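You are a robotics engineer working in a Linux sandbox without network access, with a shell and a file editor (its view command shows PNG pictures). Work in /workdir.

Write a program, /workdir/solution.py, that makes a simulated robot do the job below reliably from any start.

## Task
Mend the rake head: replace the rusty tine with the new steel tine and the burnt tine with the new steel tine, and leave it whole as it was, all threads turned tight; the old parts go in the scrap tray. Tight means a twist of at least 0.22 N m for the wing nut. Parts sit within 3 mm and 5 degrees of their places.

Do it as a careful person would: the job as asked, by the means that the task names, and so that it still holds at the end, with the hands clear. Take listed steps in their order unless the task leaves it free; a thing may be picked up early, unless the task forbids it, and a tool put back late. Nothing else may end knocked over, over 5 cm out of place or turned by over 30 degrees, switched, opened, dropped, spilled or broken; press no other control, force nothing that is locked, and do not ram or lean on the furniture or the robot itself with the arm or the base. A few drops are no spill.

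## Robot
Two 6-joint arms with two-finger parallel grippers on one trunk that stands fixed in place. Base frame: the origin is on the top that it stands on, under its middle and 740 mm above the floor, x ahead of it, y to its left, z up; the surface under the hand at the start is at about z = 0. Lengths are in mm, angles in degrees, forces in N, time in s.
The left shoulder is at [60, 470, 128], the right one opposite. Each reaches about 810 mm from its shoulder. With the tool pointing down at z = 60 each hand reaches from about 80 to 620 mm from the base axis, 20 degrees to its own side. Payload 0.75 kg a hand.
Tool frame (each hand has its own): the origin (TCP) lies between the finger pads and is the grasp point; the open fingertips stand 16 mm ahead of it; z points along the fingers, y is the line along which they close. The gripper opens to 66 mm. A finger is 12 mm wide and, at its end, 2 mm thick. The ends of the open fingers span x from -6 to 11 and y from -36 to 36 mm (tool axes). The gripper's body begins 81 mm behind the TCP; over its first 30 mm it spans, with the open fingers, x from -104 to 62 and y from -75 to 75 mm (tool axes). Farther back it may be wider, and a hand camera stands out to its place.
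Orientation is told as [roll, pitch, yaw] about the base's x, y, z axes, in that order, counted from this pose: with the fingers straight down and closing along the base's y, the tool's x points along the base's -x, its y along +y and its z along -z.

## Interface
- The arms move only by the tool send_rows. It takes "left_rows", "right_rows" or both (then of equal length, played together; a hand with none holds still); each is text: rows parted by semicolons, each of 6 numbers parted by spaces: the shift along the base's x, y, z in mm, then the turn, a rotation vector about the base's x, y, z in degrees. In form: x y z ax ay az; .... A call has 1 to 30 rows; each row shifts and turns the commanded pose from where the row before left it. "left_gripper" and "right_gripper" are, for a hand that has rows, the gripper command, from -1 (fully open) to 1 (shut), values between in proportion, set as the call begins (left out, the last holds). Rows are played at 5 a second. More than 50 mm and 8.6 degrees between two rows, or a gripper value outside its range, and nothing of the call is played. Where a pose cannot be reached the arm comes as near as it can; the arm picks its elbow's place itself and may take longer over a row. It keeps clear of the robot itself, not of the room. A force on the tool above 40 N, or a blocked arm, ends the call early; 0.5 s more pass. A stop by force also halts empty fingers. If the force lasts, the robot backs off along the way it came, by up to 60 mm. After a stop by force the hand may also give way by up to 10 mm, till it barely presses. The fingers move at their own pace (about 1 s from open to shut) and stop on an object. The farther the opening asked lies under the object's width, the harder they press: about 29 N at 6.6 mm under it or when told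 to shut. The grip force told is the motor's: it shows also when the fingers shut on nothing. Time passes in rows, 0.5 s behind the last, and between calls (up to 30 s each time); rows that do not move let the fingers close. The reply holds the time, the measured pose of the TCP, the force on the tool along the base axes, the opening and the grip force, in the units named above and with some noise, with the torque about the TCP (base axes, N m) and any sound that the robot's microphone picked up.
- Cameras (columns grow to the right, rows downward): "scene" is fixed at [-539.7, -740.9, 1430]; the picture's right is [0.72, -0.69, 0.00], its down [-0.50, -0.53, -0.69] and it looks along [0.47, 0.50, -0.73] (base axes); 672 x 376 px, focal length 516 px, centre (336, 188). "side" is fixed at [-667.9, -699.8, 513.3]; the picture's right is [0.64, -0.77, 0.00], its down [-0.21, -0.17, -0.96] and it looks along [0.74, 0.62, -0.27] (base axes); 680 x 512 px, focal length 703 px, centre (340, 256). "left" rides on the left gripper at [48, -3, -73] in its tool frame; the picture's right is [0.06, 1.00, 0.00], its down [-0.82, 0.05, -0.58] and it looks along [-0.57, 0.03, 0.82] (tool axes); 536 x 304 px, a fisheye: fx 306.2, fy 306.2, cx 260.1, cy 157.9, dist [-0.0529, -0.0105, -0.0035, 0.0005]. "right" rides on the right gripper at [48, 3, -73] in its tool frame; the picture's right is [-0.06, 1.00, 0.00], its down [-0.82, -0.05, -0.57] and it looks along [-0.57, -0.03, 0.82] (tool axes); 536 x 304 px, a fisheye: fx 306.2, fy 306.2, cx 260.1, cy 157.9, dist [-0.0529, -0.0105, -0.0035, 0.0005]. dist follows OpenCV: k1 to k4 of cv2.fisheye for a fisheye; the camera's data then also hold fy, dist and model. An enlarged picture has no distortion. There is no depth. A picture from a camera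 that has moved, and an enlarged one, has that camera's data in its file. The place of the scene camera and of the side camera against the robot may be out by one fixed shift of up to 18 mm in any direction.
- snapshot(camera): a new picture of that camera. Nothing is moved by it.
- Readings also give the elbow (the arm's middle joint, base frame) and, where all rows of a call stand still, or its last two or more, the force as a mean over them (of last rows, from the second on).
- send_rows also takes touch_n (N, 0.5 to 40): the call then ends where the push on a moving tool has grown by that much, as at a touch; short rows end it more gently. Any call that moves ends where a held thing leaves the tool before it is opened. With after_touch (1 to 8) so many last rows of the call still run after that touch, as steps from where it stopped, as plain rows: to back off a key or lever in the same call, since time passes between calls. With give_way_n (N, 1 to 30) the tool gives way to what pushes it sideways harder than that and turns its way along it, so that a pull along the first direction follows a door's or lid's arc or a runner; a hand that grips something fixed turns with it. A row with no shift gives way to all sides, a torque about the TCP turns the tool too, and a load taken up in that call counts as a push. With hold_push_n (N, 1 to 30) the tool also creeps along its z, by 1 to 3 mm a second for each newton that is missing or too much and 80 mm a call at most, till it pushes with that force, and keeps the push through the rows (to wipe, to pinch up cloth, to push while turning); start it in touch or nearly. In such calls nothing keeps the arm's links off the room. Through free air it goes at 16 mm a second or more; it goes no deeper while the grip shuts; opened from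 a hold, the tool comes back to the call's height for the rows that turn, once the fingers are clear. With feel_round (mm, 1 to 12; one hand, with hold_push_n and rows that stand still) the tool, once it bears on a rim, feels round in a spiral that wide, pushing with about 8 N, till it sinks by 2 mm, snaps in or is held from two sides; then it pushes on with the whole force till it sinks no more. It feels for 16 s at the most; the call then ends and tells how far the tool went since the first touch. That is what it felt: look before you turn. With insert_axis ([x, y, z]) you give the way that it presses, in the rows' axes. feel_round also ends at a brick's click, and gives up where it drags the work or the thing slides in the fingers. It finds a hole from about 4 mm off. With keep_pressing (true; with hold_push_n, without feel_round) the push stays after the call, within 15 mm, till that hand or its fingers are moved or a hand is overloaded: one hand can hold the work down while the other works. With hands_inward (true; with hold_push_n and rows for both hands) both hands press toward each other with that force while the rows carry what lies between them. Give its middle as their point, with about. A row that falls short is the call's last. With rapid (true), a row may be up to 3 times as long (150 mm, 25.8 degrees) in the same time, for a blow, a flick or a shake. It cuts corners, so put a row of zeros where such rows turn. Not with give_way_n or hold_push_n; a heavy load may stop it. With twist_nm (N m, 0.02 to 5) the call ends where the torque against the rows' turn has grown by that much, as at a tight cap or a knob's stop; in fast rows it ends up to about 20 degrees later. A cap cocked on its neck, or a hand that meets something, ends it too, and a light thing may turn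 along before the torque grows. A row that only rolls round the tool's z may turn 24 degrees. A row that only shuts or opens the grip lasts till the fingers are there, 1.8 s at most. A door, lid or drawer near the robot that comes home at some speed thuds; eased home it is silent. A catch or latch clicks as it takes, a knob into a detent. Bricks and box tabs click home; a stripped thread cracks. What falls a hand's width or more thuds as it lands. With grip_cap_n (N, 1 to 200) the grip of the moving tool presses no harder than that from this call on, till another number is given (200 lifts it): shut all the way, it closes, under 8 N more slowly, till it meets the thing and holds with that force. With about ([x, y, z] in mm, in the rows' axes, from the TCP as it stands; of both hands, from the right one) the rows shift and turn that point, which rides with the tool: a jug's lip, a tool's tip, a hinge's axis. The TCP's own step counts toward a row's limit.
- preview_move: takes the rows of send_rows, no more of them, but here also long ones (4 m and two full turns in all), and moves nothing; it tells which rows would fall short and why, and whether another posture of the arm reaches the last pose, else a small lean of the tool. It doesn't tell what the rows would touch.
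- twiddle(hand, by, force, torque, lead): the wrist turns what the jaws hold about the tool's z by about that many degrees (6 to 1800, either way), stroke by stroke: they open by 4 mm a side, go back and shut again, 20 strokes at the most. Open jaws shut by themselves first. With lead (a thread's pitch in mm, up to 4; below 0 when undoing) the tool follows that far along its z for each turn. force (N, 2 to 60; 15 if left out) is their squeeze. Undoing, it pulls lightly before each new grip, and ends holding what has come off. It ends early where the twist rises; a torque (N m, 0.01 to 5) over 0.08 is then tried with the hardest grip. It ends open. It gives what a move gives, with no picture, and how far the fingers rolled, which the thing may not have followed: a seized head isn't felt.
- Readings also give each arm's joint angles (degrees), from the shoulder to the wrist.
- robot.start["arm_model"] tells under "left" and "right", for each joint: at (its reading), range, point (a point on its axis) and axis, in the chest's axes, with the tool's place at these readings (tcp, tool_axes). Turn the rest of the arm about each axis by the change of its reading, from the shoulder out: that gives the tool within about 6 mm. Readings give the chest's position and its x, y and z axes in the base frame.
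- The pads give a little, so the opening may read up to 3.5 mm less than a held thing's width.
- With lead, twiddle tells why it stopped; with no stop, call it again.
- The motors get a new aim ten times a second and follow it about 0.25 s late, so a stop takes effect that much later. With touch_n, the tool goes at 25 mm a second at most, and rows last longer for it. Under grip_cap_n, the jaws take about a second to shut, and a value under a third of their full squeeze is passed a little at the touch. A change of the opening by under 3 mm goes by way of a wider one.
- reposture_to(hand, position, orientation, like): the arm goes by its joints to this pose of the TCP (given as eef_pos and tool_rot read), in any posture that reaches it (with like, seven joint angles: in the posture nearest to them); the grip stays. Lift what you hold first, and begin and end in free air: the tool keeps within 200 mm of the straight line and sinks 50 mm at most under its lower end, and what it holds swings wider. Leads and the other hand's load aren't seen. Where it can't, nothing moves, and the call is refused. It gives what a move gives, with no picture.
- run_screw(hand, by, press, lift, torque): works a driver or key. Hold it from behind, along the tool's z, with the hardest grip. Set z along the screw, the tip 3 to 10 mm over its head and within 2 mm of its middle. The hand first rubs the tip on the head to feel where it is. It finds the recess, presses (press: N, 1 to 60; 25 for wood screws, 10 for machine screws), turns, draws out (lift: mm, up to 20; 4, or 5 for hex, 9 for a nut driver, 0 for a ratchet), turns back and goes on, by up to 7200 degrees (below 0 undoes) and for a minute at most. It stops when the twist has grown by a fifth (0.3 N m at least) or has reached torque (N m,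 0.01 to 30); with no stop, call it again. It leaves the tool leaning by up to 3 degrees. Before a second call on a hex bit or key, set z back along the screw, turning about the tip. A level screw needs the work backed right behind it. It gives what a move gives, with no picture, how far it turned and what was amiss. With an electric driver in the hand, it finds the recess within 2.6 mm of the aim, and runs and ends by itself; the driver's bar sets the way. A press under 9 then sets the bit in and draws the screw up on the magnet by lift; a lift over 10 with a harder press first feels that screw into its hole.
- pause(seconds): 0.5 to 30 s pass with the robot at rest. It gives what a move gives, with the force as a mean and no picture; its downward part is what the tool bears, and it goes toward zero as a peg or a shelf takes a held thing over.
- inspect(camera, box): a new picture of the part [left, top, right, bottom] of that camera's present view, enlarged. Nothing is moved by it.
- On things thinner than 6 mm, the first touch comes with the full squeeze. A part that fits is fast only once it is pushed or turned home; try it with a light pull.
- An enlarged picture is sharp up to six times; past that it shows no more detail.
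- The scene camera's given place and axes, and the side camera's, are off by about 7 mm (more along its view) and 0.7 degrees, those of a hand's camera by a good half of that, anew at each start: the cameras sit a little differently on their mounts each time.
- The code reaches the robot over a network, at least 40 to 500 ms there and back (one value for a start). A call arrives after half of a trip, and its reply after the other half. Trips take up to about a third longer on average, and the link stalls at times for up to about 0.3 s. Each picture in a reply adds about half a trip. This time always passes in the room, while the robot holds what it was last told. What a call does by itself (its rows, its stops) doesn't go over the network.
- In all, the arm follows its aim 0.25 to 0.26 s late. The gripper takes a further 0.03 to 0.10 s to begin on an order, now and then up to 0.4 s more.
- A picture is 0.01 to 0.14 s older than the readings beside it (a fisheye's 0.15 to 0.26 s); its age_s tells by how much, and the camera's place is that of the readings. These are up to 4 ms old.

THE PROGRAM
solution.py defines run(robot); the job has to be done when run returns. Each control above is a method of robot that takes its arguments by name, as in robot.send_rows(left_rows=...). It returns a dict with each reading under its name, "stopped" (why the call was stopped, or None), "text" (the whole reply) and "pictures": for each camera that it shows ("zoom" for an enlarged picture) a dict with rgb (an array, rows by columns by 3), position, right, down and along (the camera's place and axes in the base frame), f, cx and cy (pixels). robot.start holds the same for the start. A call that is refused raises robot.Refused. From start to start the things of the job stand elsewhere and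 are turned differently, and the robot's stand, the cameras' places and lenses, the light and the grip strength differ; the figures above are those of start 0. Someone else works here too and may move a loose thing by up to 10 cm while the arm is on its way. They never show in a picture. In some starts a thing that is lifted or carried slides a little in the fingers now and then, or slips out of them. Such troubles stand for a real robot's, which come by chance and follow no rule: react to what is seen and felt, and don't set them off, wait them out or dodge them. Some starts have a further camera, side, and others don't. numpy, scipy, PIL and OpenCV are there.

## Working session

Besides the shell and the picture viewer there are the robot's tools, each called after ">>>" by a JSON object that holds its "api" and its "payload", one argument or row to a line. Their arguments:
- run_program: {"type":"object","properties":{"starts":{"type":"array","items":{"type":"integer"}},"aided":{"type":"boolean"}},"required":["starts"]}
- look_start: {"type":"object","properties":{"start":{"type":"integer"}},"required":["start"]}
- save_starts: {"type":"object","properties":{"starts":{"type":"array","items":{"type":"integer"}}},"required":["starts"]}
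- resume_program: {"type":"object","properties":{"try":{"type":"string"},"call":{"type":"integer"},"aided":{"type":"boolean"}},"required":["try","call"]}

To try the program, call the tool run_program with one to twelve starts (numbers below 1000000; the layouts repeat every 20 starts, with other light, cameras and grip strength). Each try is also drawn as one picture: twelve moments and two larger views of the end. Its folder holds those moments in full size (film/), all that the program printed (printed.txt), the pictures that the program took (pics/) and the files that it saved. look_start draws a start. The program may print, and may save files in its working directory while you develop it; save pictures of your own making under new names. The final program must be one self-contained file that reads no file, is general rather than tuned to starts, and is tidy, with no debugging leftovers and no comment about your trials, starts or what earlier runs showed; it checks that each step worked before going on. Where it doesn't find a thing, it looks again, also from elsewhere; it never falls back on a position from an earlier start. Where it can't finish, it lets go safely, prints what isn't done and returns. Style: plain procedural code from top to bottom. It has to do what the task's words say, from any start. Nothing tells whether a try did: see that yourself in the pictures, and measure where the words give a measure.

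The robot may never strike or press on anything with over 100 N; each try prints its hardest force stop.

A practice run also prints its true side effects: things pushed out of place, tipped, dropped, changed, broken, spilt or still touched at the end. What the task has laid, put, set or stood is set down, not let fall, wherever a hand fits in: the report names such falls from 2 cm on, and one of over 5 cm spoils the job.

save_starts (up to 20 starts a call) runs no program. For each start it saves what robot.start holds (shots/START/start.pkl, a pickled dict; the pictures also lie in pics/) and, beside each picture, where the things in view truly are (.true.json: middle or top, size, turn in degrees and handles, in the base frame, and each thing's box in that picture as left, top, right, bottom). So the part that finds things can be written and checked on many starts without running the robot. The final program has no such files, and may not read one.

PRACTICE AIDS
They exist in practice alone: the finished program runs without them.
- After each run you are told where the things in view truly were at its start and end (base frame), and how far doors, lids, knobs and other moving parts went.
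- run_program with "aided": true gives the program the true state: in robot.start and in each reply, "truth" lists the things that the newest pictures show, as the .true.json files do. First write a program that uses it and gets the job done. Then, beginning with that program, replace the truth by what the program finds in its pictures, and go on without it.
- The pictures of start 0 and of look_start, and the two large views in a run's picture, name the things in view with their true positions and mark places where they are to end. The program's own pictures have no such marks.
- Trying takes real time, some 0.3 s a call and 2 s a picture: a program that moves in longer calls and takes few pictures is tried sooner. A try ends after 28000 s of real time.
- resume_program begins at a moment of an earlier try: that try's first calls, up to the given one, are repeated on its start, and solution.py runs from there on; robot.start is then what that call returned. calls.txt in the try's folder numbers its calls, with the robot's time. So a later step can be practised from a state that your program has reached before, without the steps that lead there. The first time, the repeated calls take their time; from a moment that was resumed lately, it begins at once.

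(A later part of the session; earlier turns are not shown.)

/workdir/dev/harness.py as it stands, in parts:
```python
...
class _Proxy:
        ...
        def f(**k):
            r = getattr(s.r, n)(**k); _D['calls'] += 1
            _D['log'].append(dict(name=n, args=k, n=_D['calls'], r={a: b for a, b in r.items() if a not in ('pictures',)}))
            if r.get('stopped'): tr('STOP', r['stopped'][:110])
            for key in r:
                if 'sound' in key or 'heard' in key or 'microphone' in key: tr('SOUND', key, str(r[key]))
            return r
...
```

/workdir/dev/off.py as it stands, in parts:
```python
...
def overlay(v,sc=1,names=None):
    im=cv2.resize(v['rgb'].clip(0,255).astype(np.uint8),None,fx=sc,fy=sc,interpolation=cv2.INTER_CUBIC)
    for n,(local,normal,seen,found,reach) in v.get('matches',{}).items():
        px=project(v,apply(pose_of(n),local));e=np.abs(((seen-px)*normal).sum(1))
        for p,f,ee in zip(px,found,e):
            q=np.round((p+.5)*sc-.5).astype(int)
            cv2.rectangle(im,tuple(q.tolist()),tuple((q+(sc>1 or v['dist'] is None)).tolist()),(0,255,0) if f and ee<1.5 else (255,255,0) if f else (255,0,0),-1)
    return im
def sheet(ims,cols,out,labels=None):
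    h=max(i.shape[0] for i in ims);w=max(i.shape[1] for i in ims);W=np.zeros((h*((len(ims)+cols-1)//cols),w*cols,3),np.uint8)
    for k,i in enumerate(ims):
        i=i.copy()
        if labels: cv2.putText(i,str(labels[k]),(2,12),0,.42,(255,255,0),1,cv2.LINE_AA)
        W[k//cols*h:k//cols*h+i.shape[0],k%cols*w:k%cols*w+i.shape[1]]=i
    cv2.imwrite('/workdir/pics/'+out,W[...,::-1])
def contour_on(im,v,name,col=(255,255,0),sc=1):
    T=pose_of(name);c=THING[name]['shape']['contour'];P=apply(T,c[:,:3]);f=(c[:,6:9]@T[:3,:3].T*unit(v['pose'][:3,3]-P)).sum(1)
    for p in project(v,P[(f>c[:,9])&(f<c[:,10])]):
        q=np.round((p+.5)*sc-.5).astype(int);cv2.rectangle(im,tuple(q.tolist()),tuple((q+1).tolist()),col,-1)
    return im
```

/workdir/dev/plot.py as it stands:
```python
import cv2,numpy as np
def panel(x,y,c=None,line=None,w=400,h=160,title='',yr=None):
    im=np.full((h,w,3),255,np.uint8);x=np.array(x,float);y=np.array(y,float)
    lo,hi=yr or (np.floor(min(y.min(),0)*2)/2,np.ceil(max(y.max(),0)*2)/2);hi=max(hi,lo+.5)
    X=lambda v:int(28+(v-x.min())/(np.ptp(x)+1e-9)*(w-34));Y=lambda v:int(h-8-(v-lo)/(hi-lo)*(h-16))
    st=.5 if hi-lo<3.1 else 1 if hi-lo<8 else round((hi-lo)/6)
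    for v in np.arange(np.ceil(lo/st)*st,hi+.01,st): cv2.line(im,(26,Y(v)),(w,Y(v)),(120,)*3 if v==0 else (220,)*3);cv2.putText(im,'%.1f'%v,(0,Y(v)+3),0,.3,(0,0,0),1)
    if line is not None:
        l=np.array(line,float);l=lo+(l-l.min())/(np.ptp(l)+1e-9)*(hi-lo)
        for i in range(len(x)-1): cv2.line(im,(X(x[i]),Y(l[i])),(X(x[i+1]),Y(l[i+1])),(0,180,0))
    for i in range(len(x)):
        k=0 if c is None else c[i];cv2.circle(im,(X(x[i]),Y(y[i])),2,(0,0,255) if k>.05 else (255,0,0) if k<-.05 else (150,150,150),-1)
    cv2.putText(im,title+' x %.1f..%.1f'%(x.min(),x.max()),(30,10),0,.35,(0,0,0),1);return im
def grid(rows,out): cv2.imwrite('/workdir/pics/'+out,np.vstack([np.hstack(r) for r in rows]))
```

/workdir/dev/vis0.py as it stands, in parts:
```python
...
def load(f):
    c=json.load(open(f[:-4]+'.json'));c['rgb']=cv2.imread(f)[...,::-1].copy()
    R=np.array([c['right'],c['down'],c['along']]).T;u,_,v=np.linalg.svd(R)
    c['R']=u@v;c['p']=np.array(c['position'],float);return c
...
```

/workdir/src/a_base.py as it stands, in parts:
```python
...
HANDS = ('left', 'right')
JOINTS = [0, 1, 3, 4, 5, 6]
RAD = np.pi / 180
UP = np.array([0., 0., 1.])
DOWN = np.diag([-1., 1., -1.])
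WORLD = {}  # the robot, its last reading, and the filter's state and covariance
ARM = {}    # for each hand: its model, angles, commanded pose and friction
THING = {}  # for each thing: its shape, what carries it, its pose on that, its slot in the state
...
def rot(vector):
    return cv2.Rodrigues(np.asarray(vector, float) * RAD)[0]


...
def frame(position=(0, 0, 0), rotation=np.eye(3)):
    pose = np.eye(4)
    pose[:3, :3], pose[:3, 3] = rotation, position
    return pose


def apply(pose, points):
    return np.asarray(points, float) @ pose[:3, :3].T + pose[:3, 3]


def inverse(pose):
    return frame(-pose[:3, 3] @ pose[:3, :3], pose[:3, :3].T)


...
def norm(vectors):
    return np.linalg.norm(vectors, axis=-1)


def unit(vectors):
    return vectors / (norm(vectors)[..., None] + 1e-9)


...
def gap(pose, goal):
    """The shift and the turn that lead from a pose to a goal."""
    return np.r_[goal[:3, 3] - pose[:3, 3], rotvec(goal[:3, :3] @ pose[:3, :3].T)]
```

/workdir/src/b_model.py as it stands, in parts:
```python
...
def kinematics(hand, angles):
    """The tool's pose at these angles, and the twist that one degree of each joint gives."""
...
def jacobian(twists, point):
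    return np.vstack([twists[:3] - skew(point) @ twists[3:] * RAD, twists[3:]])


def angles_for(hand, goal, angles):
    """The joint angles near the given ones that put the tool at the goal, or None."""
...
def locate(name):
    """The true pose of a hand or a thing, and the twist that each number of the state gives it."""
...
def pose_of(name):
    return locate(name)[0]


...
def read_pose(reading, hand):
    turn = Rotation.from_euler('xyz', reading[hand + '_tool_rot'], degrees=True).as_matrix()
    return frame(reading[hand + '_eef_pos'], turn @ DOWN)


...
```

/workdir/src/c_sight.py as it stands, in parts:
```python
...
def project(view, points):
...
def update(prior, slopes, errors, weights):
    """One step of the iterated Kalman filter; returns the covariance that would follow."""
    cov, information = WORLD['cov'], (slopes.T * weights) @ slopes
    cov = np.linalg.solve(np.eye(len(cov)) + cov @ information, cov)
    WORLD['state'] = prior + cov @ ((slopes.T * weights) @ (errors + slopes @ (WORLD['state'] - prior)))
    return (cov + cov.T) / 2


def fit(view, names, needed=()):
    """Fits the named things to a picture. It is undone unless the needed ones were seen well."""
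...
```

View /workdir/pics/lag.png

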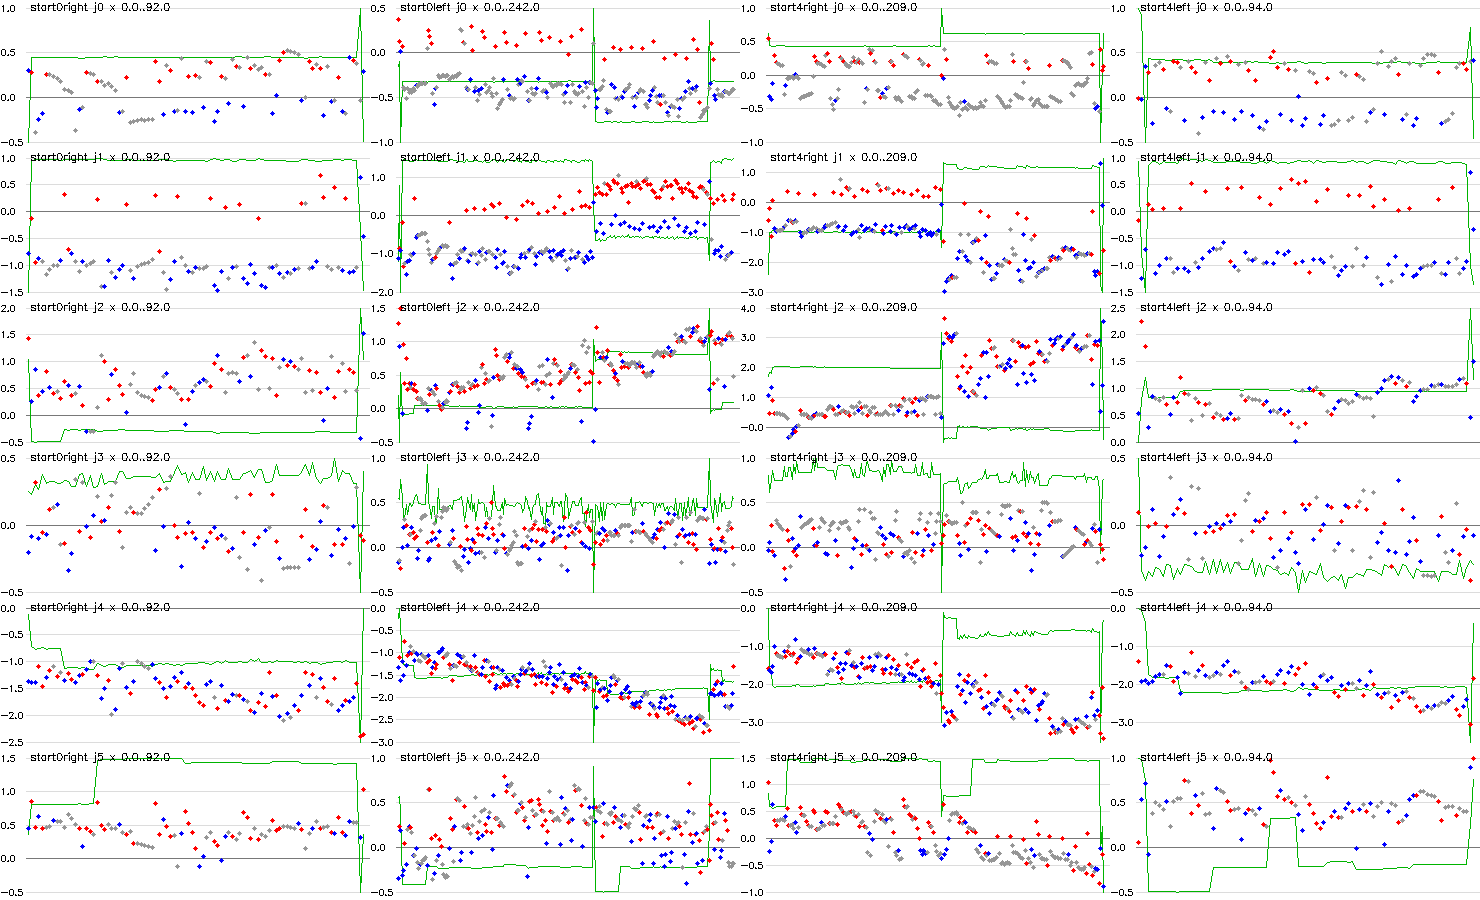

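```bash
cd /workdir/dev && cat > fr3.py <<'E'
from off import *
from plot import *
def data(run):
    s=pickle.load(open(f'/workdir/runs/{run}/s0002.pkl','rb'));L=pickle.load(open(f'/workdir/runs/{run}/log.pkl','rb'))
    WORLD.update(s['world']);ARM.update(s['arm']);THING.update(s['thing'])
    out={h:[] for h in HANDS};prev={h:None for h in HANDS};lastn={h:0 for h in HANDS}
    for e in L:
        if e['name']!='send_rows':continue
        h='left' if 'left_rows' in e['args'] else 'right';r=e['r']
        q=angles_for(h,read_pose(r,h),np.array(r[h+'_joint angles'])[JOINTS])
        pose,tw=kinematics(h,q);J=jacobian(tw,pose[:3,3])
        tau=J[:3].T@np.array(r[h+'_force'])/RAD/1000+J[3:].T@np.array(r[h+'_wrist_torque'])
        out[h].append(dict(n=e['n'],q=q,qr=np.array(r[h+'_joint angles'])[JOINTS],lag=e.get('lag'),tau=tau,J=J,gf=r[h+'_grasp_force'],t=r['clock'],pose=pose,rows=e['args'][h+'_rows'],text=r['text']))
    return out
if __name__=='__main__':
  for run,h in [('011_start0','left'),('011_start4','right')]:
    D=data(run)[h]
    P=[(a,b) for a,b in zip(D,D[1:]) if a['lag'] is not None and b['lag'] is not None and a['gf']<5 and b['gf']<5 and norm(a['q']-b['q'])<4]
    X=np.array([b['lag']-a['lag'] for a,b in P]);Y=np.array([b['tau']-a['tau'] for a,b in P])
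    A=np.linalg.lstsq(X,Y,rcond=None)[0];print(run,len(P));print(A.T,'res',(Y-X@A).std(0),'of',Y.std(0))
  D=data('011_start0')['left']
  for d in D:
    if 526<=d['n']<=544: print(d['n'],'%.1f'%d['t'],d['q'],d['qr'],d['tau'],d['lag'])
  print(D[-3]['text'])
E
python3 fr3.py
```

```text
011_start0 209
[[-0.68 -0.03  0.33  0.01  0.23  0.17]
 [-0.07 -0.83 -2.63 -0.02 -1.5  -0.11]
 [-0.12  1.12 -5.57  0.01 -4.77  0.01]
 [-0.32  0.02  0.09 -0.28  0.03  0.01]
 [-0.01  1.25 -2.66 -0.02 -2.64 -0.  ]
 [-0.03 -0.01  0.04 -0.2   0.01 -0.24]] res [0.29 0.4  0.8  0.14 0.42 0.07] of [0.34 0.86 1.74 0.16 1.18 0.08]
011_start4 179
[[-0.69  0.03  0.04 -0.22  0.02 -0.03]
 [-0.34 -0.76 -3.53 -0.35 -2.36  0.63]
 [-0.46  1.32 -5.53 -0.04 -5.52  0.58]
 [-0.27  0.02  0.01 -0.24 -0.   -0.04]
 [-0.37  1.52 -3.69  0.   -3.95  0.85]
 [-0.04 -0.    0.01 -0.1  -0.   -0.14]] res [0.35 0.65 0.92 0.16 0.69 0.06] of [0.37 1.06 2.37 0.17 1.95 0.06]
527 975.4 [ 57.82  16.88  78.31  -2.25  83.14 142.3 ] [ 57.8  16.8  78.3  -2.2  83.2 142.3] [-0.01 -0.48 -2.49 -0.06 -1.6  -0.1 ] [ 0.1  -0.63  1.14  0.03 -1.9   0.36]
528 976.6 [ 58.    17.53  78.39  -2.56  83.96 142.59] [ 58.   17.4  78.5  -2.6  83.9 142.5] [-0.4   0.73  2.73 -0.12  1.71 -0.1 ] [-0.08  0.31  0.37 -0.02 -1.83  0.26]
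529 977.9 [ 57.87  17.24  78.35  -1.98  83.2  142.33] [ 57.9  17.1  78.5  -2.   83.2 142.3] [ 0.17  0.6  -1.3   0.04 -1.25  0.08] [-0.48 -0.99  1.02 -0.01 -1.95 -0.03]
530 979.1 [ 57.72  16.8   78.49  -2.05  82.94 142.3 ] [ 57.7  16.8  78.5  -2.   83.  142.3] [ 0.06  0.34 -1.97  0.05 -1.64  0.03] [-0.52 -0.93  0.96 -0.17 -1.7   0.28]
531 980.4 [ 57.69  17.29  78.51  -2.41  83.55 142.38] [ 57.7  17.3  78.5  -2.5  83.6 142.4] [-0.02  0.01  1.45  0.02  1.09 -0.1 ] [-0.41  0.41  0.43 -0.02 -1.65  0.39]
532 981.7 [ 57.7   17.17  78.4   -2.2   83.19 142.58] [ 57.7  17.1  78.5  -2.2  83.2 142.5] [ 0.3   0.05 -2.37 -0.01 -1.83 -0.09] [-0.47 -0.92  1.04  0.21 -1.94  0.09]
533 982.9 [ 57.67  17.02  78.49  -1.86  83.13 142.42] [ 57.6  17.   78.5  -1.8  83.2 142.3] [ 0.11  0.52 -1.6   0.04 -1.53  0.08] [-0.48 -1.07  0.97 -0.03 -1.9  -0.12]
534 984.2 [ 57.65  16.64  78.5   -2.29  82.91 142.35] [ 57.6  16.6  78.6  -2.3  82.9 142.3] [ 0.14 -0.26 -2.89  0.07 -2.07  0.01] [-0.46 -0.82  0.96  0.07 -1.68 -0.03]
535 986.3 [ 57.68  17.8   82.61  -2.1   78.18 142.34] [ 57.6  17.8  82.6  -2.1  78.2 142.3] [-0.2  -1.19 -1.06 -0.11 -0.14  0.09] [-0.49  0.52  1.02  0.11 -1.94  0.07]
537 988.8 [ 57.63  18.21  82.52  -2.06  79.27 142.24] [ 57.6  18.1  82.7  -2.1  79.2 142.3] [ 0.27  0.92  2.79  0.14  1.58 -0.07] [-0.44  0.38  0.33  0.05 -1.94  0.38]
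538 990.1 [ 57.61  18.24  82.47  -2.23  78.54 142.38] [ 57.6  18.1  82.6  -2.2  78.5 142.4] [ 0.27  1.31 -0.38  0.14 -0.88 -0.07] [-0.43 -1.16  1.04 -0.05 -2.21  0.3 ]
539 991.3 [ 57.62  17.71  82.54  -2.23  78.51 142.49] [ 57.6  17.7  82.6  -2.2  78.5 142.5] [ 0.15  0.63 -1.24  0.08 -1.23 -0.09] [-0.44 -1.04  1.09  0.19 -2.2   0.19]
540 992.6 [ 57.62  17.7   82.51  -2.23  78.54 142.49] [ 57.6  17.6  82.6  -2.2  78.5 142.5] [-0.    0.78 -0.84  0.02 -1.01  0.04] [-0.46 -1.04  1.12  0.24 -2.23 -0.17]
541 993.9 [ 57.62  17.7   82.5   -2.23  78.56 142.49] [ 57.6  17.6  82.6  -2.2  78.5 142.5] [ 0.17  0.57 -0.9   0.06 -0.96  0.03] [-0.46 -1.03  1.13  0.28 -2.25 -0.21]
542 995.1 [ 57.6   17.64  82.55  -2.16  78.49 142.45] [ 57.6  17.6  82.6  -2.2  78.5 142.5] [ 0.17  0.37 -0.88  0.04 -0.86  0.02] [-0.43 -0.96  1.08  0.22 -2.18 -0.22]
543 996.4 [ 57.58  17.92  82.58  -1.94  78.21 142.41] [ 57.6  17.8  82.6  -2.   78.2 142.4] [ 0.03 -1.48 -1.36 -0.05 -0.22  0.04] [-0.41  0.41  1.05 -0.01 -1.9  -0.18]
544 997.7 [ 57.59  17.98  82.55  -1.99  78.41 142.42] [ 57.6  17.9  82.7  -2.   78.3 142.4] [-0.05 -0.16  0.48  0.04  0.35  0.05] [-0.42  0.55  0.48 -0.2  -1.31 -0.18]
clock: 997.7
left_eef_pos: [305.8, 95.9, 140.7]
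left_tool_rot: [-2.2, -0.4, 84.5]
left_force: [-1.3, 2.0, 0.0]
left_wrist_torque: [-0.12, -0.05, 0.04]
left_gripper_width: 46.2
left_grasp_force: 0.0
left_joint angles: [57.6, 17.9, 0.0, 82.7, -2.0, 78.3, 142.4]
left_elbow: [140.0, 343.8, 394.9]
right_eef_pos: [254.9, -349.3, 293.6]
right_tool_rot: [-2.0, 3.4, -0.8]
right_force: [0.3, 0.1, -0.1]
right_wrist_torque: [-0.03, 0.02, 0.0]
right_gripper_width: 53.8
right_grasp_force: 0.0
right_joint angles: [31.6, -20.7, 0.0, 98.6, 0.2, 106.1, 32.3]
right_elbow: [17.0, -495.9, 429.8]
left joints allow a turn about the tool's z of: [310.0, -30.0]
chest position: [-0.0, 0.2, 128.1]
chest axes: [[1.0, 0.0, 0.0], [0.0, 1.0, 0.0], [0.0, 0.0, 1.0]]
```

```bash
cd /workdir/dev && cat > fr4.py <<'E'
from fr3 import *
cols=[]
for run,h in [('011_start0','right'),('011_start0','left'),('011_start4','right'),('011_start4','left')]:
    D=data(run)[h];s=pickle.load(open(f'/workdir/shots/{run[9:]}/start.pkl','rb'));T=frame(read_pose(s,h)[:3,3],DOWN);G=[];C=[]
    for d in D:
        for row in d['rows'].split(';'):
            v=np.array(row.split(),float);T=frame(T[:3,3]+v[:3],rot(v[3:])@T[:3,:3])
        g=gap(d['pose'],T);r=unit((T[:3,3]-ARM[h]['points'][0])*[1,1,0]);t=np.cross(UP,r)
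        G.append([g[:3]@r,g[:3]@t,g[2],g[3:]@r,g[3:]@t,g[5]]);C.append(1 if d['gf']>5 else -1 if d['lag'] is None else 0)
    G=np.array(G)
    cols.append([panel(range(len(D)),G[:,j].clip(-12,12),C,[d['q'][2 if j<5 else 5] for d in D],w=370,h=150,title=run[4:]+h+' '+['rad','tan','z','r_rad','r_tan','rz'][j]) for j in range(6)])
grid(list(zip(*cols)),'lag.png')
E
python3 fr4.py
```

```text
(no output)
```

View /workdir/pics/lag.png

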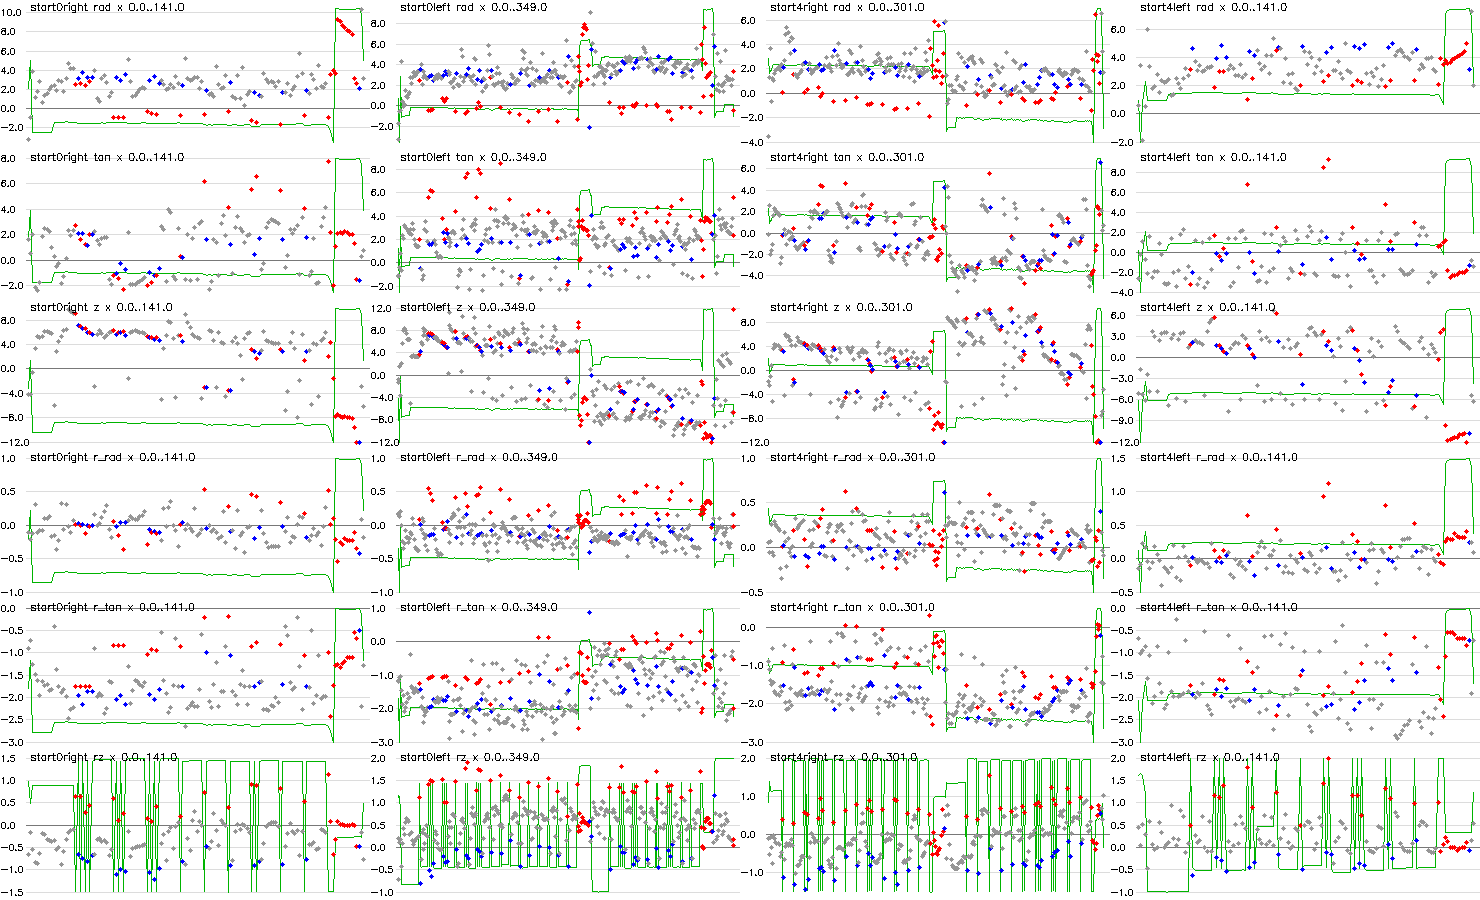

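```bash
cd /workdir && ls runs/011_start0/film | head -20; python3 - <<'E'
import cv2,glob,numpy as np
a=cv2.imread('runs/011_start0/v0547.jpg');b=cv2.imread('runs/011_start0/v0536.jpg');f=cv2.imread('runs/011_start0/film.png');print(f.shape)
cv2.imwrite('pics/a.png',np.vstack([b,a])[::1])
E
```

```text
00_0s.png
01_40s.png
02_77s.png
03_115s.png
04_165s.png
05_231s.png
06_362s.png
07_501s.png
08_656s.png
09_770s.png
10_900s.png
11_1003s.png
(1000, 1280, 3)
```

View /workdir/pics/a.png

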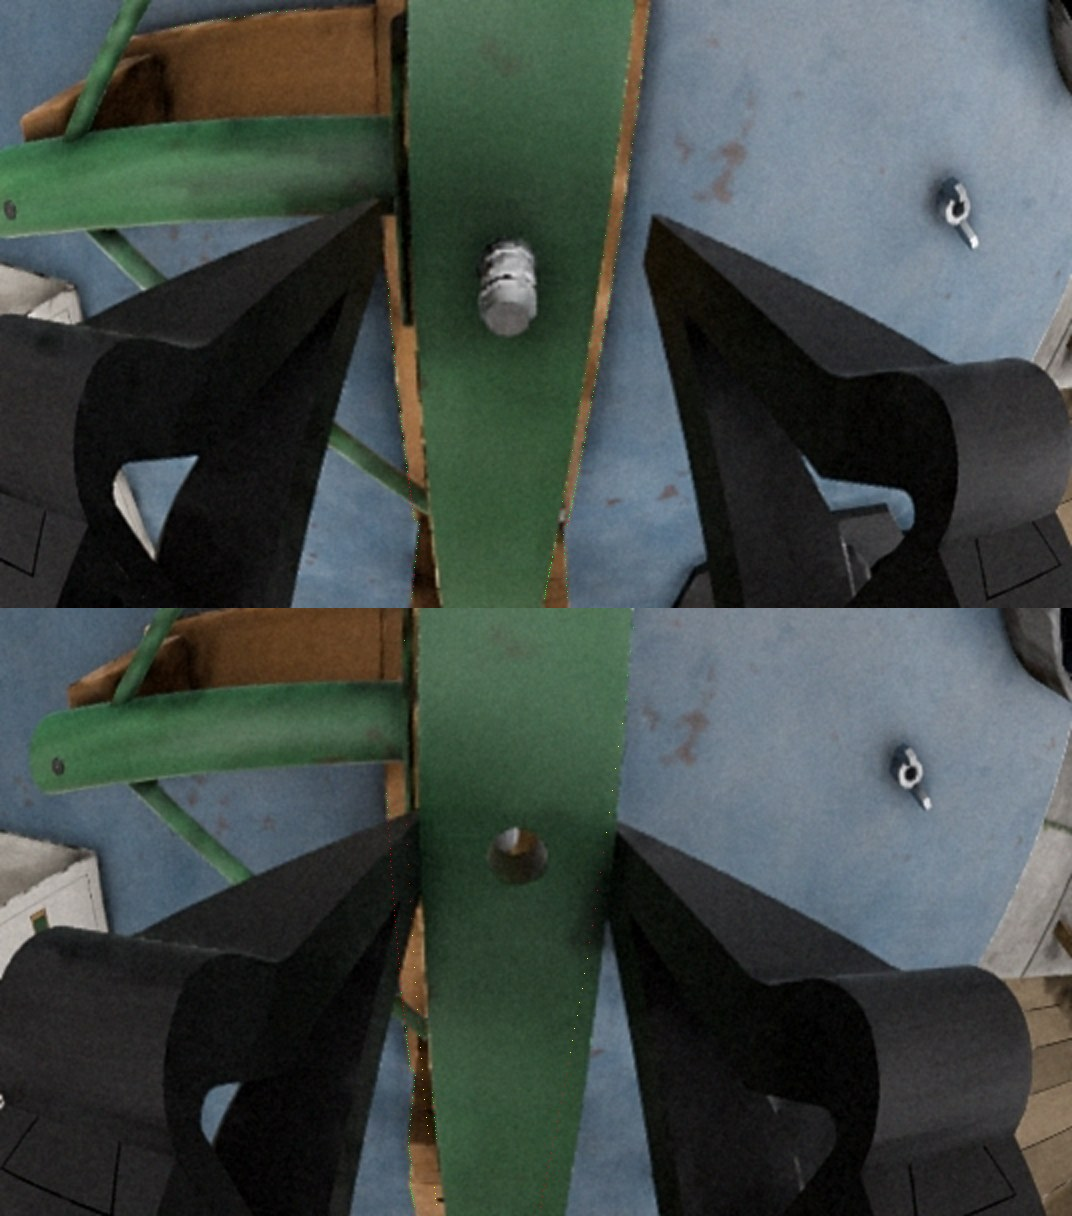

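View /workdir/runs/011_start0/film.png

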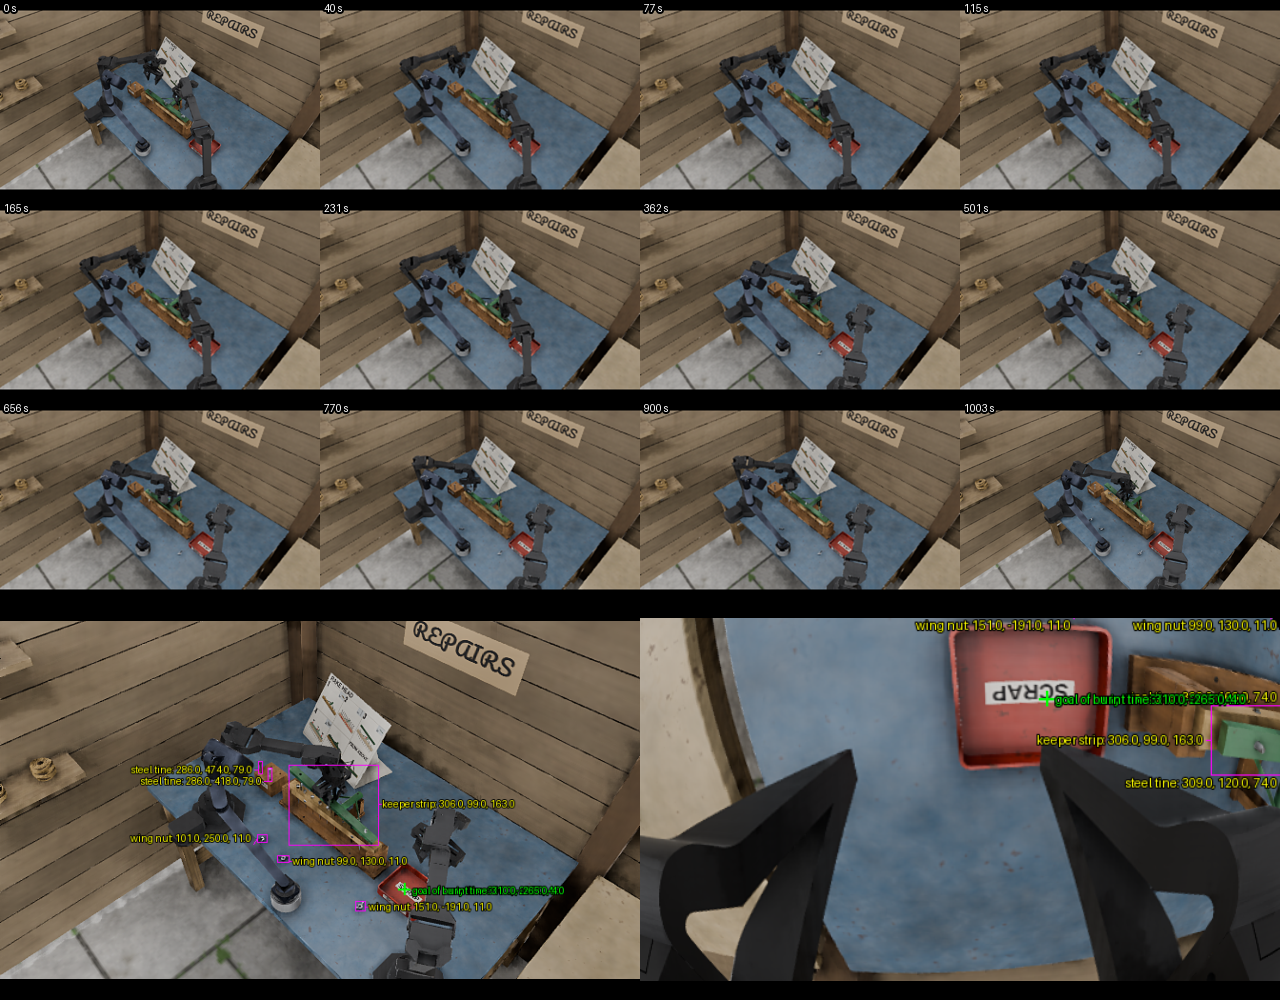

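```bash
cd /workdir && for s in 0 4 7; do echo "== $s"; awk '/==== step/{printf "\n%s %s: ",$5,$6;n=0} /^ *[0-9]+ +1[0-9][0-9]\.?[0-9]* <.*w3[0-9]/{n++} /^ *[0-9]+ +[0-9][0-9]\.[0-9]* <.*w3[0-9]/{n++} /pin view.*on rake/{gsub(/[][]/," ");printf "%d:%.1f ",n,$(NF-3)-134} /speed=4/{printf "L%d ",n}' runs/011_start$s/trace.txt; done; echo; awk '$1>=147 && $1<=166' runs/011_start0/trace.txt | cut -c1-150
```

```text
== 0

survey real: 
take_nut_off -160: 0:0.5 0:0.6 1:1.4 4:2.7 7:4.3 10:5.8 11:6.9 12:7.4 13:7.6 15:7.7 16:7.4 17:7.3 L18 L18 
take_nut_off 0: 0:0.7 0:0.8 0:1.4 3:3.1 6:4.9 7:5.6 9:6.7 12:8.1 13:7.9 14:7.9 15:8.0 16:7.7 17:7.7 18:8.0 19:7.9 20:8.2 21:8.2 L22 L22 
take_nut_off 160: 0:0.7 0:0.7 0:1.5 3:3.2 6:5.2 7:5.9 9:7.4 12:8.6 13:8.5 14:8.5 L15 L15 
take_strip_off real: 0:14.0 == 4

survey real: 
take_nut_off -160: 0:0.4 0:0.4 1:1.2 2:1.3 4:2.4 7:4.2 8:4.4 9:5.5 10:6.3 13:7.1 14:7.2 16:7.3 17:7.2 18:7.8 L19 L19 
take_nut_off 0: 0:0.1 0:-0.1 1:0.1 2:1.5 3:2.1 4:2.4 5:3.2 7:4.4 10:6.6 13:7.7 15:8.1 16:7.8 L17 L17 
take_nut_off 160: 0:1.3 0:1.3 0:1.8 3:3.6 4:6.0 4:6.1 4:5.7 4:5.9 4:5.9 4:5.9 4:5.7 5:5.7 5:6.5 7:7.3 9:7.9 11:9.6 12:9.5 L13 L13 
take_strip_off real: == 7

survey real: 
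take_nut_off -160: 0:-2.6 0:-4.4 1:-2.2 2:-0.7 4:1.3 6:2.4 7:2.7 8:3.0 9:4.1 10:4.6 11:5.3 13:5.9 14:6.2 14:6.1 14:6.9 14:5.6 14:6.2 14:5.2 14:4.9 
 147  179.69 <316.5 -59.4 165.3 y146.8 t0.5> F[ 4.8  6.4 -4.1] Tz-0.10 w38.0
 147  move right <316.5 -59.4 174.3 y146.8 t0.5> speed=4
 148   = off [-4.18 -2.23  5.44 -0.95  0.85  0.59] F[-3.1 -5.4 -3.7] Tz0.01 w38.0
 148  move right <316.5 -59.4 197.3 y146.8 t0.5> speed=8
 149   = off [-1.08 -2.97 -2.51 -2.06  0.96  0.2 ] F[-6.7 -9.9 -4.3] Tz0.09 w38.0
 150  fit view150 True [ 0.8  -0.34  0.53 -0.05 -0.08  0.32] stand 0.56 rake 0.15 strip 0.18 block 0.00
 150  pin view150 [nut,-160] 0.56 on right [-2.67  0.47 19.53] [-1.86 -5.85  0.04]
 150  travel right <160.0 -180.0 58.0 y90.0 t0.0>
 151   = off [-2.51 -3.61  9.69 -0.45  0.58  0.12] F[ 3.4  6.  -0.2] Tz0.11 w38.0
 152  fit view152 True [-0.02 -0.02 -0.03 -0.01  0.   -0.  ] stand 0.00
 152  pin view152 [nut,-160] 0.56 on right [-2.69  0.58 19.58] [-2.63 -6.1  -0.44]
 152  settle right <159.7 -180.6 29.8 y90.4 t6.6> tolerance=1.50
 152   move right <159.7 -180.6 29.8 y90.4 t6.6>
 153    = off [-1.17 -7.4   5.52 -1.01  0.75  0.06] F[-0.8 -7.2  0.6] Tz0.05 w38.0
 153   move right <159.7 -180.6 29.8 y90.4 t6.6>
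 154    = off [-1.88 -6.49  3.72 -1.51  0.56  0.38] F[-1.6 -7.6  0.1] Tz0.01 w38.0
 154   move right <159.7 -180.6 29.8 y90.4 t6.6>
 155    = off [-1.79 -6.09  3.83 -1.41  0.56  0.38] F[-0.5 -6.4  1.4] Tz0.05 w38.0
 155   move right <159.7 -180.6 29.8 y90.4 t6.6>
 156    = off [-1.59 -5.98  3.83 -1.41  0.46  0.4 ] F[-0.9 -5.7  0.8] Tz0.07 w38.0
 156   move right <159.7 -180.6 29.8 y90.4 t6.6>
 157    = off [-1.61 -5.68  3.93 -1.31  0.46  0.4 ] F[-0.9 -5.6  1. ] Tz0.03 w38.0
 157   move right <159.7 -180.6 29.8 y90.4 t6.6>
 158    = off [-1.72 -5.48  3.94 -1.31  0.47  0.39] F[-0.3 -4.4  1.6] Tz0.07 w38.0
 158   move right <159.7 -180.6 29.8 y90.4 t6.6>
 159    = off [-1.62 -5.28  4.05 -1.31  0.47  0.39] F[-0.3 -3.6  1.1] Tz0.07 w38.0
 159   move right <159.7 -180.6 29.8 y90.4 t6.6>
 160    = off [-2.14 -5.38  3.11 -1.51  0.37  0.41] F[ 0.2 -0.4  2.6] Tz-0.05 w38.0
 160   = off [-2.14 -5.38  3.11 -1.51  0.37  0.41] F[ 0.2 -0.4  2.6] Tz-0.05 w38.0
 160  move right <159.7 -180.6 14.8 y90.4 t6.6> speed=4
 161   = off [-1.48 -5.84  5.75 -1.6   0.68  0.16] F[-0.8  2.  11.9] Tz0.00 w38.0
 162  54 <158.3 -185.9 20.3 y90.7 t7.7> F[ 1.5  1.9 -1. ] Tz0.02 w53.8
 162  move right <158.3 -185.9 65.3 y90.7 t7.7>
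 163   = off [-2.73 -8.29  6.79 -1.43  0.58  0.14] F[-0.2 -0.3 -5.3] Tz0.00 w53.8
 164  fit view164 True [0. 0. 0. 0. 0. 0.] stand 0.00
 164  pin view164 [nut,-160] 0.61 on None [ 158.89 -185.42    2.01] [ 0.    0.   90.52]
 164 ==== step 3 take_nut_off 0 real 619
 164  travel right <260.0 -340.0 290.0 y-0.0 t0.0>
 165   = off [-0.28 -1.81  4.59 -0.76  1.7   0.27] F[-3.5 -1.8 -4.9] Tz0.08 w53.8
 165  travel left <311.1 103.6 186.9 y-178.9 t0.0> left_gripper=-0.64
 166   = off [-2.79  2.14 -5.37  1.75  1.04 -0.02] F[-3.8  8.1 -5. ] Tz0.07 w54.1
```

```bash
cd /workdir && grep -v "move\| = off" runs/011_start7/trace.txt | head -34 | cut -c1-170; ls runs/011_start7/v*.jpg | head -7
```

```text
   0 ==== step 1 survey real 0
   0  travel left <190.0 220.0 315.0 y-0.0 t0.0>
   2  fit view2 True [0. 0. 0. 0. 0. 0.] fingers 0.63
   2  search stand <304.0 152.0 0.0 y-0.0 t0.0>
   2  fit view2 True [-5.62  7.19  6.32  0.85  0.94 -0.8 ] stand 0.77 rake 0.62 strip 0.47
   2  search tray None
   2  search block <280.0 500.0 0.0 y-0.0 t0.0>
   2  fit view2 False [0. 0. 0. 0. 0. 0.] block 0.25
   2  travel right <190.0 -220.0 315.0 y-0.0 t0.0>
   4  fit view4 True [0. 0. 0. 0. 0. 0.] fingers 0.92
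   4  search stand None
   4  travel left <260.0 340.0 290.0 y-0.0 t0.0>
   5  travel right <230.0 -120.0 315.0 y-0.0 t0.0>
   7  fit view7 True [0. 0. 0. 0. 0. 0.] fingers 0.97
   7  search stand <288.0 168.0 0.0 y-0.0 t0.0>
   7  fit view7 True [-1.28  1.9  -2.17 -0.31  0.14 -1.34] stand 0.83 rake 0.94 strip 0.87
   7  search tray <308.0 -208.0 0.0 y-0.0 t0.0>
   7  search block None
   7  travel left <190.0 220.0 315.0 y-0.0 t0.0>
   9  fit view9 True [ 0.2   0.18 -0.15  0.02 -0.04  0.03] stand 0.79 rake 0.66 strip 0.48
   9  search block <276.0 496.0 0.0 y6.0 t0.0>
   9  fit view9 False [0. 0. 0. 0. 0. 0.] block 0.22
   9  travel right <260.0 -340.0 290.0 y-0.0 t0.0>
  10  travel left <230.0 120.0 315.0 y-0.0 t0.0>
  12  fit view12 True [ 4.82 -1.92 -1.92  0.04 -0.11 -0.31] stand 0.87 rake 0.85 strip 0.77
  12  search block <300.0 492.0 0.0 y-0.0 t0.0>
  12  fit view12 True [ 0.12 -0.06 -0.04 -0.02 -0.02  0.01] block 0.88
  12 ==== step 2 take_nut_off -160 real 53
  12  travel left <260.0 340.0 290.0 y-0.0 t0.0>
  13  travel right <307.0 -7.4 187.0 y0.5 t0.0> right_gripper=-0.64
  15  fit view15 True [-5.78  2.   -1.74 -0.58 -0.09 -0.68] stand 0.64 rake 0.84 strip 0.69
  15  pin view15 [nut,-160] 0.52 on rake [   0.33 -162.96  131.44] [0.   0.   0.57]
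  15  settle right <304.8 -10.5 177.4 y0.5 t0.0> tolerance=1.50
  25  fit view25 True [-1.27  1.02  0.59  0.03 -0.06  0.05] stand 0.77 rake 0.91 strip 0.68
runs/011_start7/v0002.jpg
runs/011_start7/v0004.jpg
runs/011_start7/v0007.jpg
runs/011_start7/v0009.jpg
runs/011_start7/v0012.jpg
runs/011_start7/v0015.jpg
runs/011_start7/v0025.jpg
```

```bash
cd /workdir && python3 - <<'E'
import cv2,numpy as np
r=lambda n:cv2.imread('runs/011_start7/v%04d.jpg'%n)[:430]
cv2.imwrite('pics/a.png',np.vstack([r(2),r(15)]))
E
```

```text
(no output)
```

View /workdir/pics/a.png

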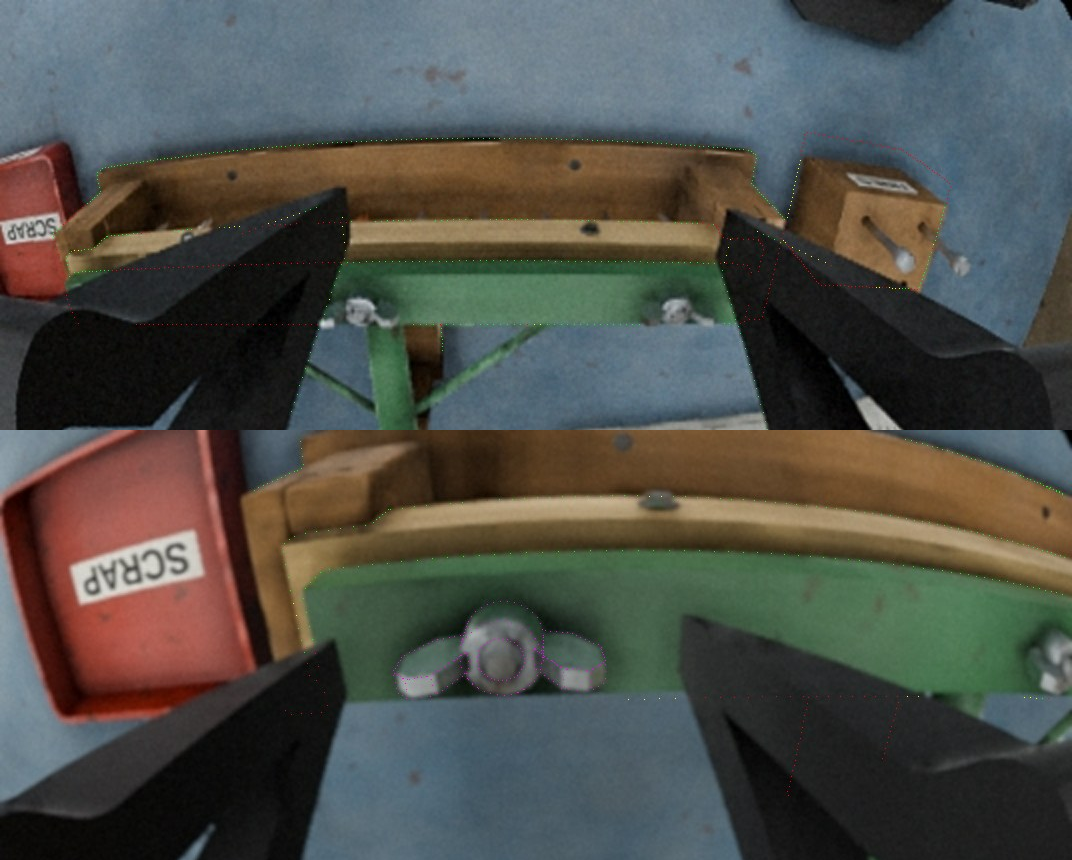

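```bash
cd /workdir/dev && cat >> off.py <<'E'
def snap(run,n):
    s=pickle.load(open(f'/workdir/runs/{run}/s{n:04d}.pkl','rb'));WORLD.update(s['world']);ARM.clear();ARM.update(s['arm']);THING.clear();THING.update(s['thing'])
    v=s['view'];v['rgb']=v['rgb'].astype(np.float32);return v
E
cat > t7.py <<'E'
from off import *
import off
v=snap('011_start7',15);h=v['hand']
def rel(): return (inverse(pose_of('rake'))@pose_of(h))[:3,3]
def sig():
    p,e=locate(h);e2=locate('rake')[1];J=jacobian(e-e2,p[:3,3]);return np.sqrt(np.diag(J@WORLD['cov']@J.T))
print(rel(),sig())
om=off.match_edges
def me(view,pixels,tangent,normal,change,reach):
    seen,found=om(view,pixels,tangent,normal,change,reach);k=np.abs(normal[:,0])>.8
    print(' ',rel(),'n',len(pixels),k.sum(),'reach %.1f'%reach[k].mean(),'err',np.round(((seen-pixels)*normal).sum(1)[k&found]*np.sign(normal[k&found,0]),1)[::2][:24]);return seen,found
off.match_edges=me
fit(v,['stand','rake','strip']);print(rel(),sig(),v['share'])
E
python3 t7.py
```

```text
[  -4.76 -160.74  183.25] [3.18 2.82 3.52 0.58 0.59 0.44]
  [  -4.76 -160.74  183.25] n 136 37 reach 15.3 err [-1.  -0.6]
  [  -4.76 -160.74  183.25] n 89 11 reach 16.5 err [ 2.   2.3  1.9 -3.6 -3.8]
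  [  -4.76 -160.74  183.25] n 112 9 reach 19.0 err [-4.3 -4.4  2.6]
  [  -8.   -159.14  182.75] n 113 36 reach 10.1 err [-0.5 -0.3]
  [  -8.   -159.14  182.75] n 89 11 reach 10.7 err [ 3.7  4.1  3.9 -1.5 -1.7]
  [  -8.   -159.14  182.75] n 102 8 reach 12.1 err [-1.4 -1.4]
  [  -8.1  -158.7   182.58] n 111 36 reach 7.2 err [-0.1  0.2]
  [  -8.1  -158.7   182.58] n 89 11 reach 7.5 err [ 4.4  4.8  4.6 -0.7 -0.8]
  [  -8.1  -158.7   182.58] n 102 8 reach 8.3 err [-0.5 -0.6]
  [  -8.21 -158.53  182.55] n 108 35 reach 5.4 err [-0.   0.2]
  [  -8.21 -158.53  182.55] n 89 11 reach 5.6 err [ 4.6  5.   4.7 -0.5 -0.7]
  [  -8.21 -158.53  182.55] n 102 8 reach 6.0 err [-0.3 -0.3]
  [  -8.22 -158.46  182.37] n 106 35 reach 4.2 err [-0.   0.2]
  [  -8.22 -158.46  182.37] n 89 11 reach 4.3 err [ 4.5  4.8  4.6 -0.4 -0.5]
  [  -8.22 -158.46  182.37] n 102 8 reach 4.5 err [-0.2 -0.2]
  [  -8.13 -158.5   182.05] n 108 35 reach 3.0 err [-0.1  0.1]
  [  -8.13 -158.5   182.05] n 89 11 reach 3.0 err [-1.5  0.2  3.9 -0.3 -0.4]
  [  -8.13 -158.5   182.05] n 102 8 reach 3.0 err [-0.1 -0.1]
[  -7.99 -158.65  181.52] [0.81 0.99 1.94 0.38 0.5  0.24] {'stand': np.float64(0.6388888888888888), 'rake': np.float64(0.8426966292134831), 'strip': np.float64(0.6862745098039216)}
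```

```bash
cd /workdir/dev && cat > t7.py <<'E'
from off import *
ims=[]
for n in (15,25):
    v=snap('011_start7',n);fit(v,['stand','rake','strip'])
    im=overlay(v,4);im=contour_on(im,v,('nut',-160),(255,0,255),4)
    for nm,(local,normal,seen,found,reach) in v['matches'].items():
        px=project(v,apply(pose_of(nm),local))
        for p,s,f in zip(px,seen,found): cv2.circle(im,tuple(np.round((p+.5)*4-.5).astype(int).tolist()),2,(0,255,0) if f else (255,0,0),-1)
    ims.append(im[:600,300:1400] if n==15 else im[:600,300:1400])
sheet(ims,1,'a.png')
E
python3 t7.py
```

```text
(no output)
```

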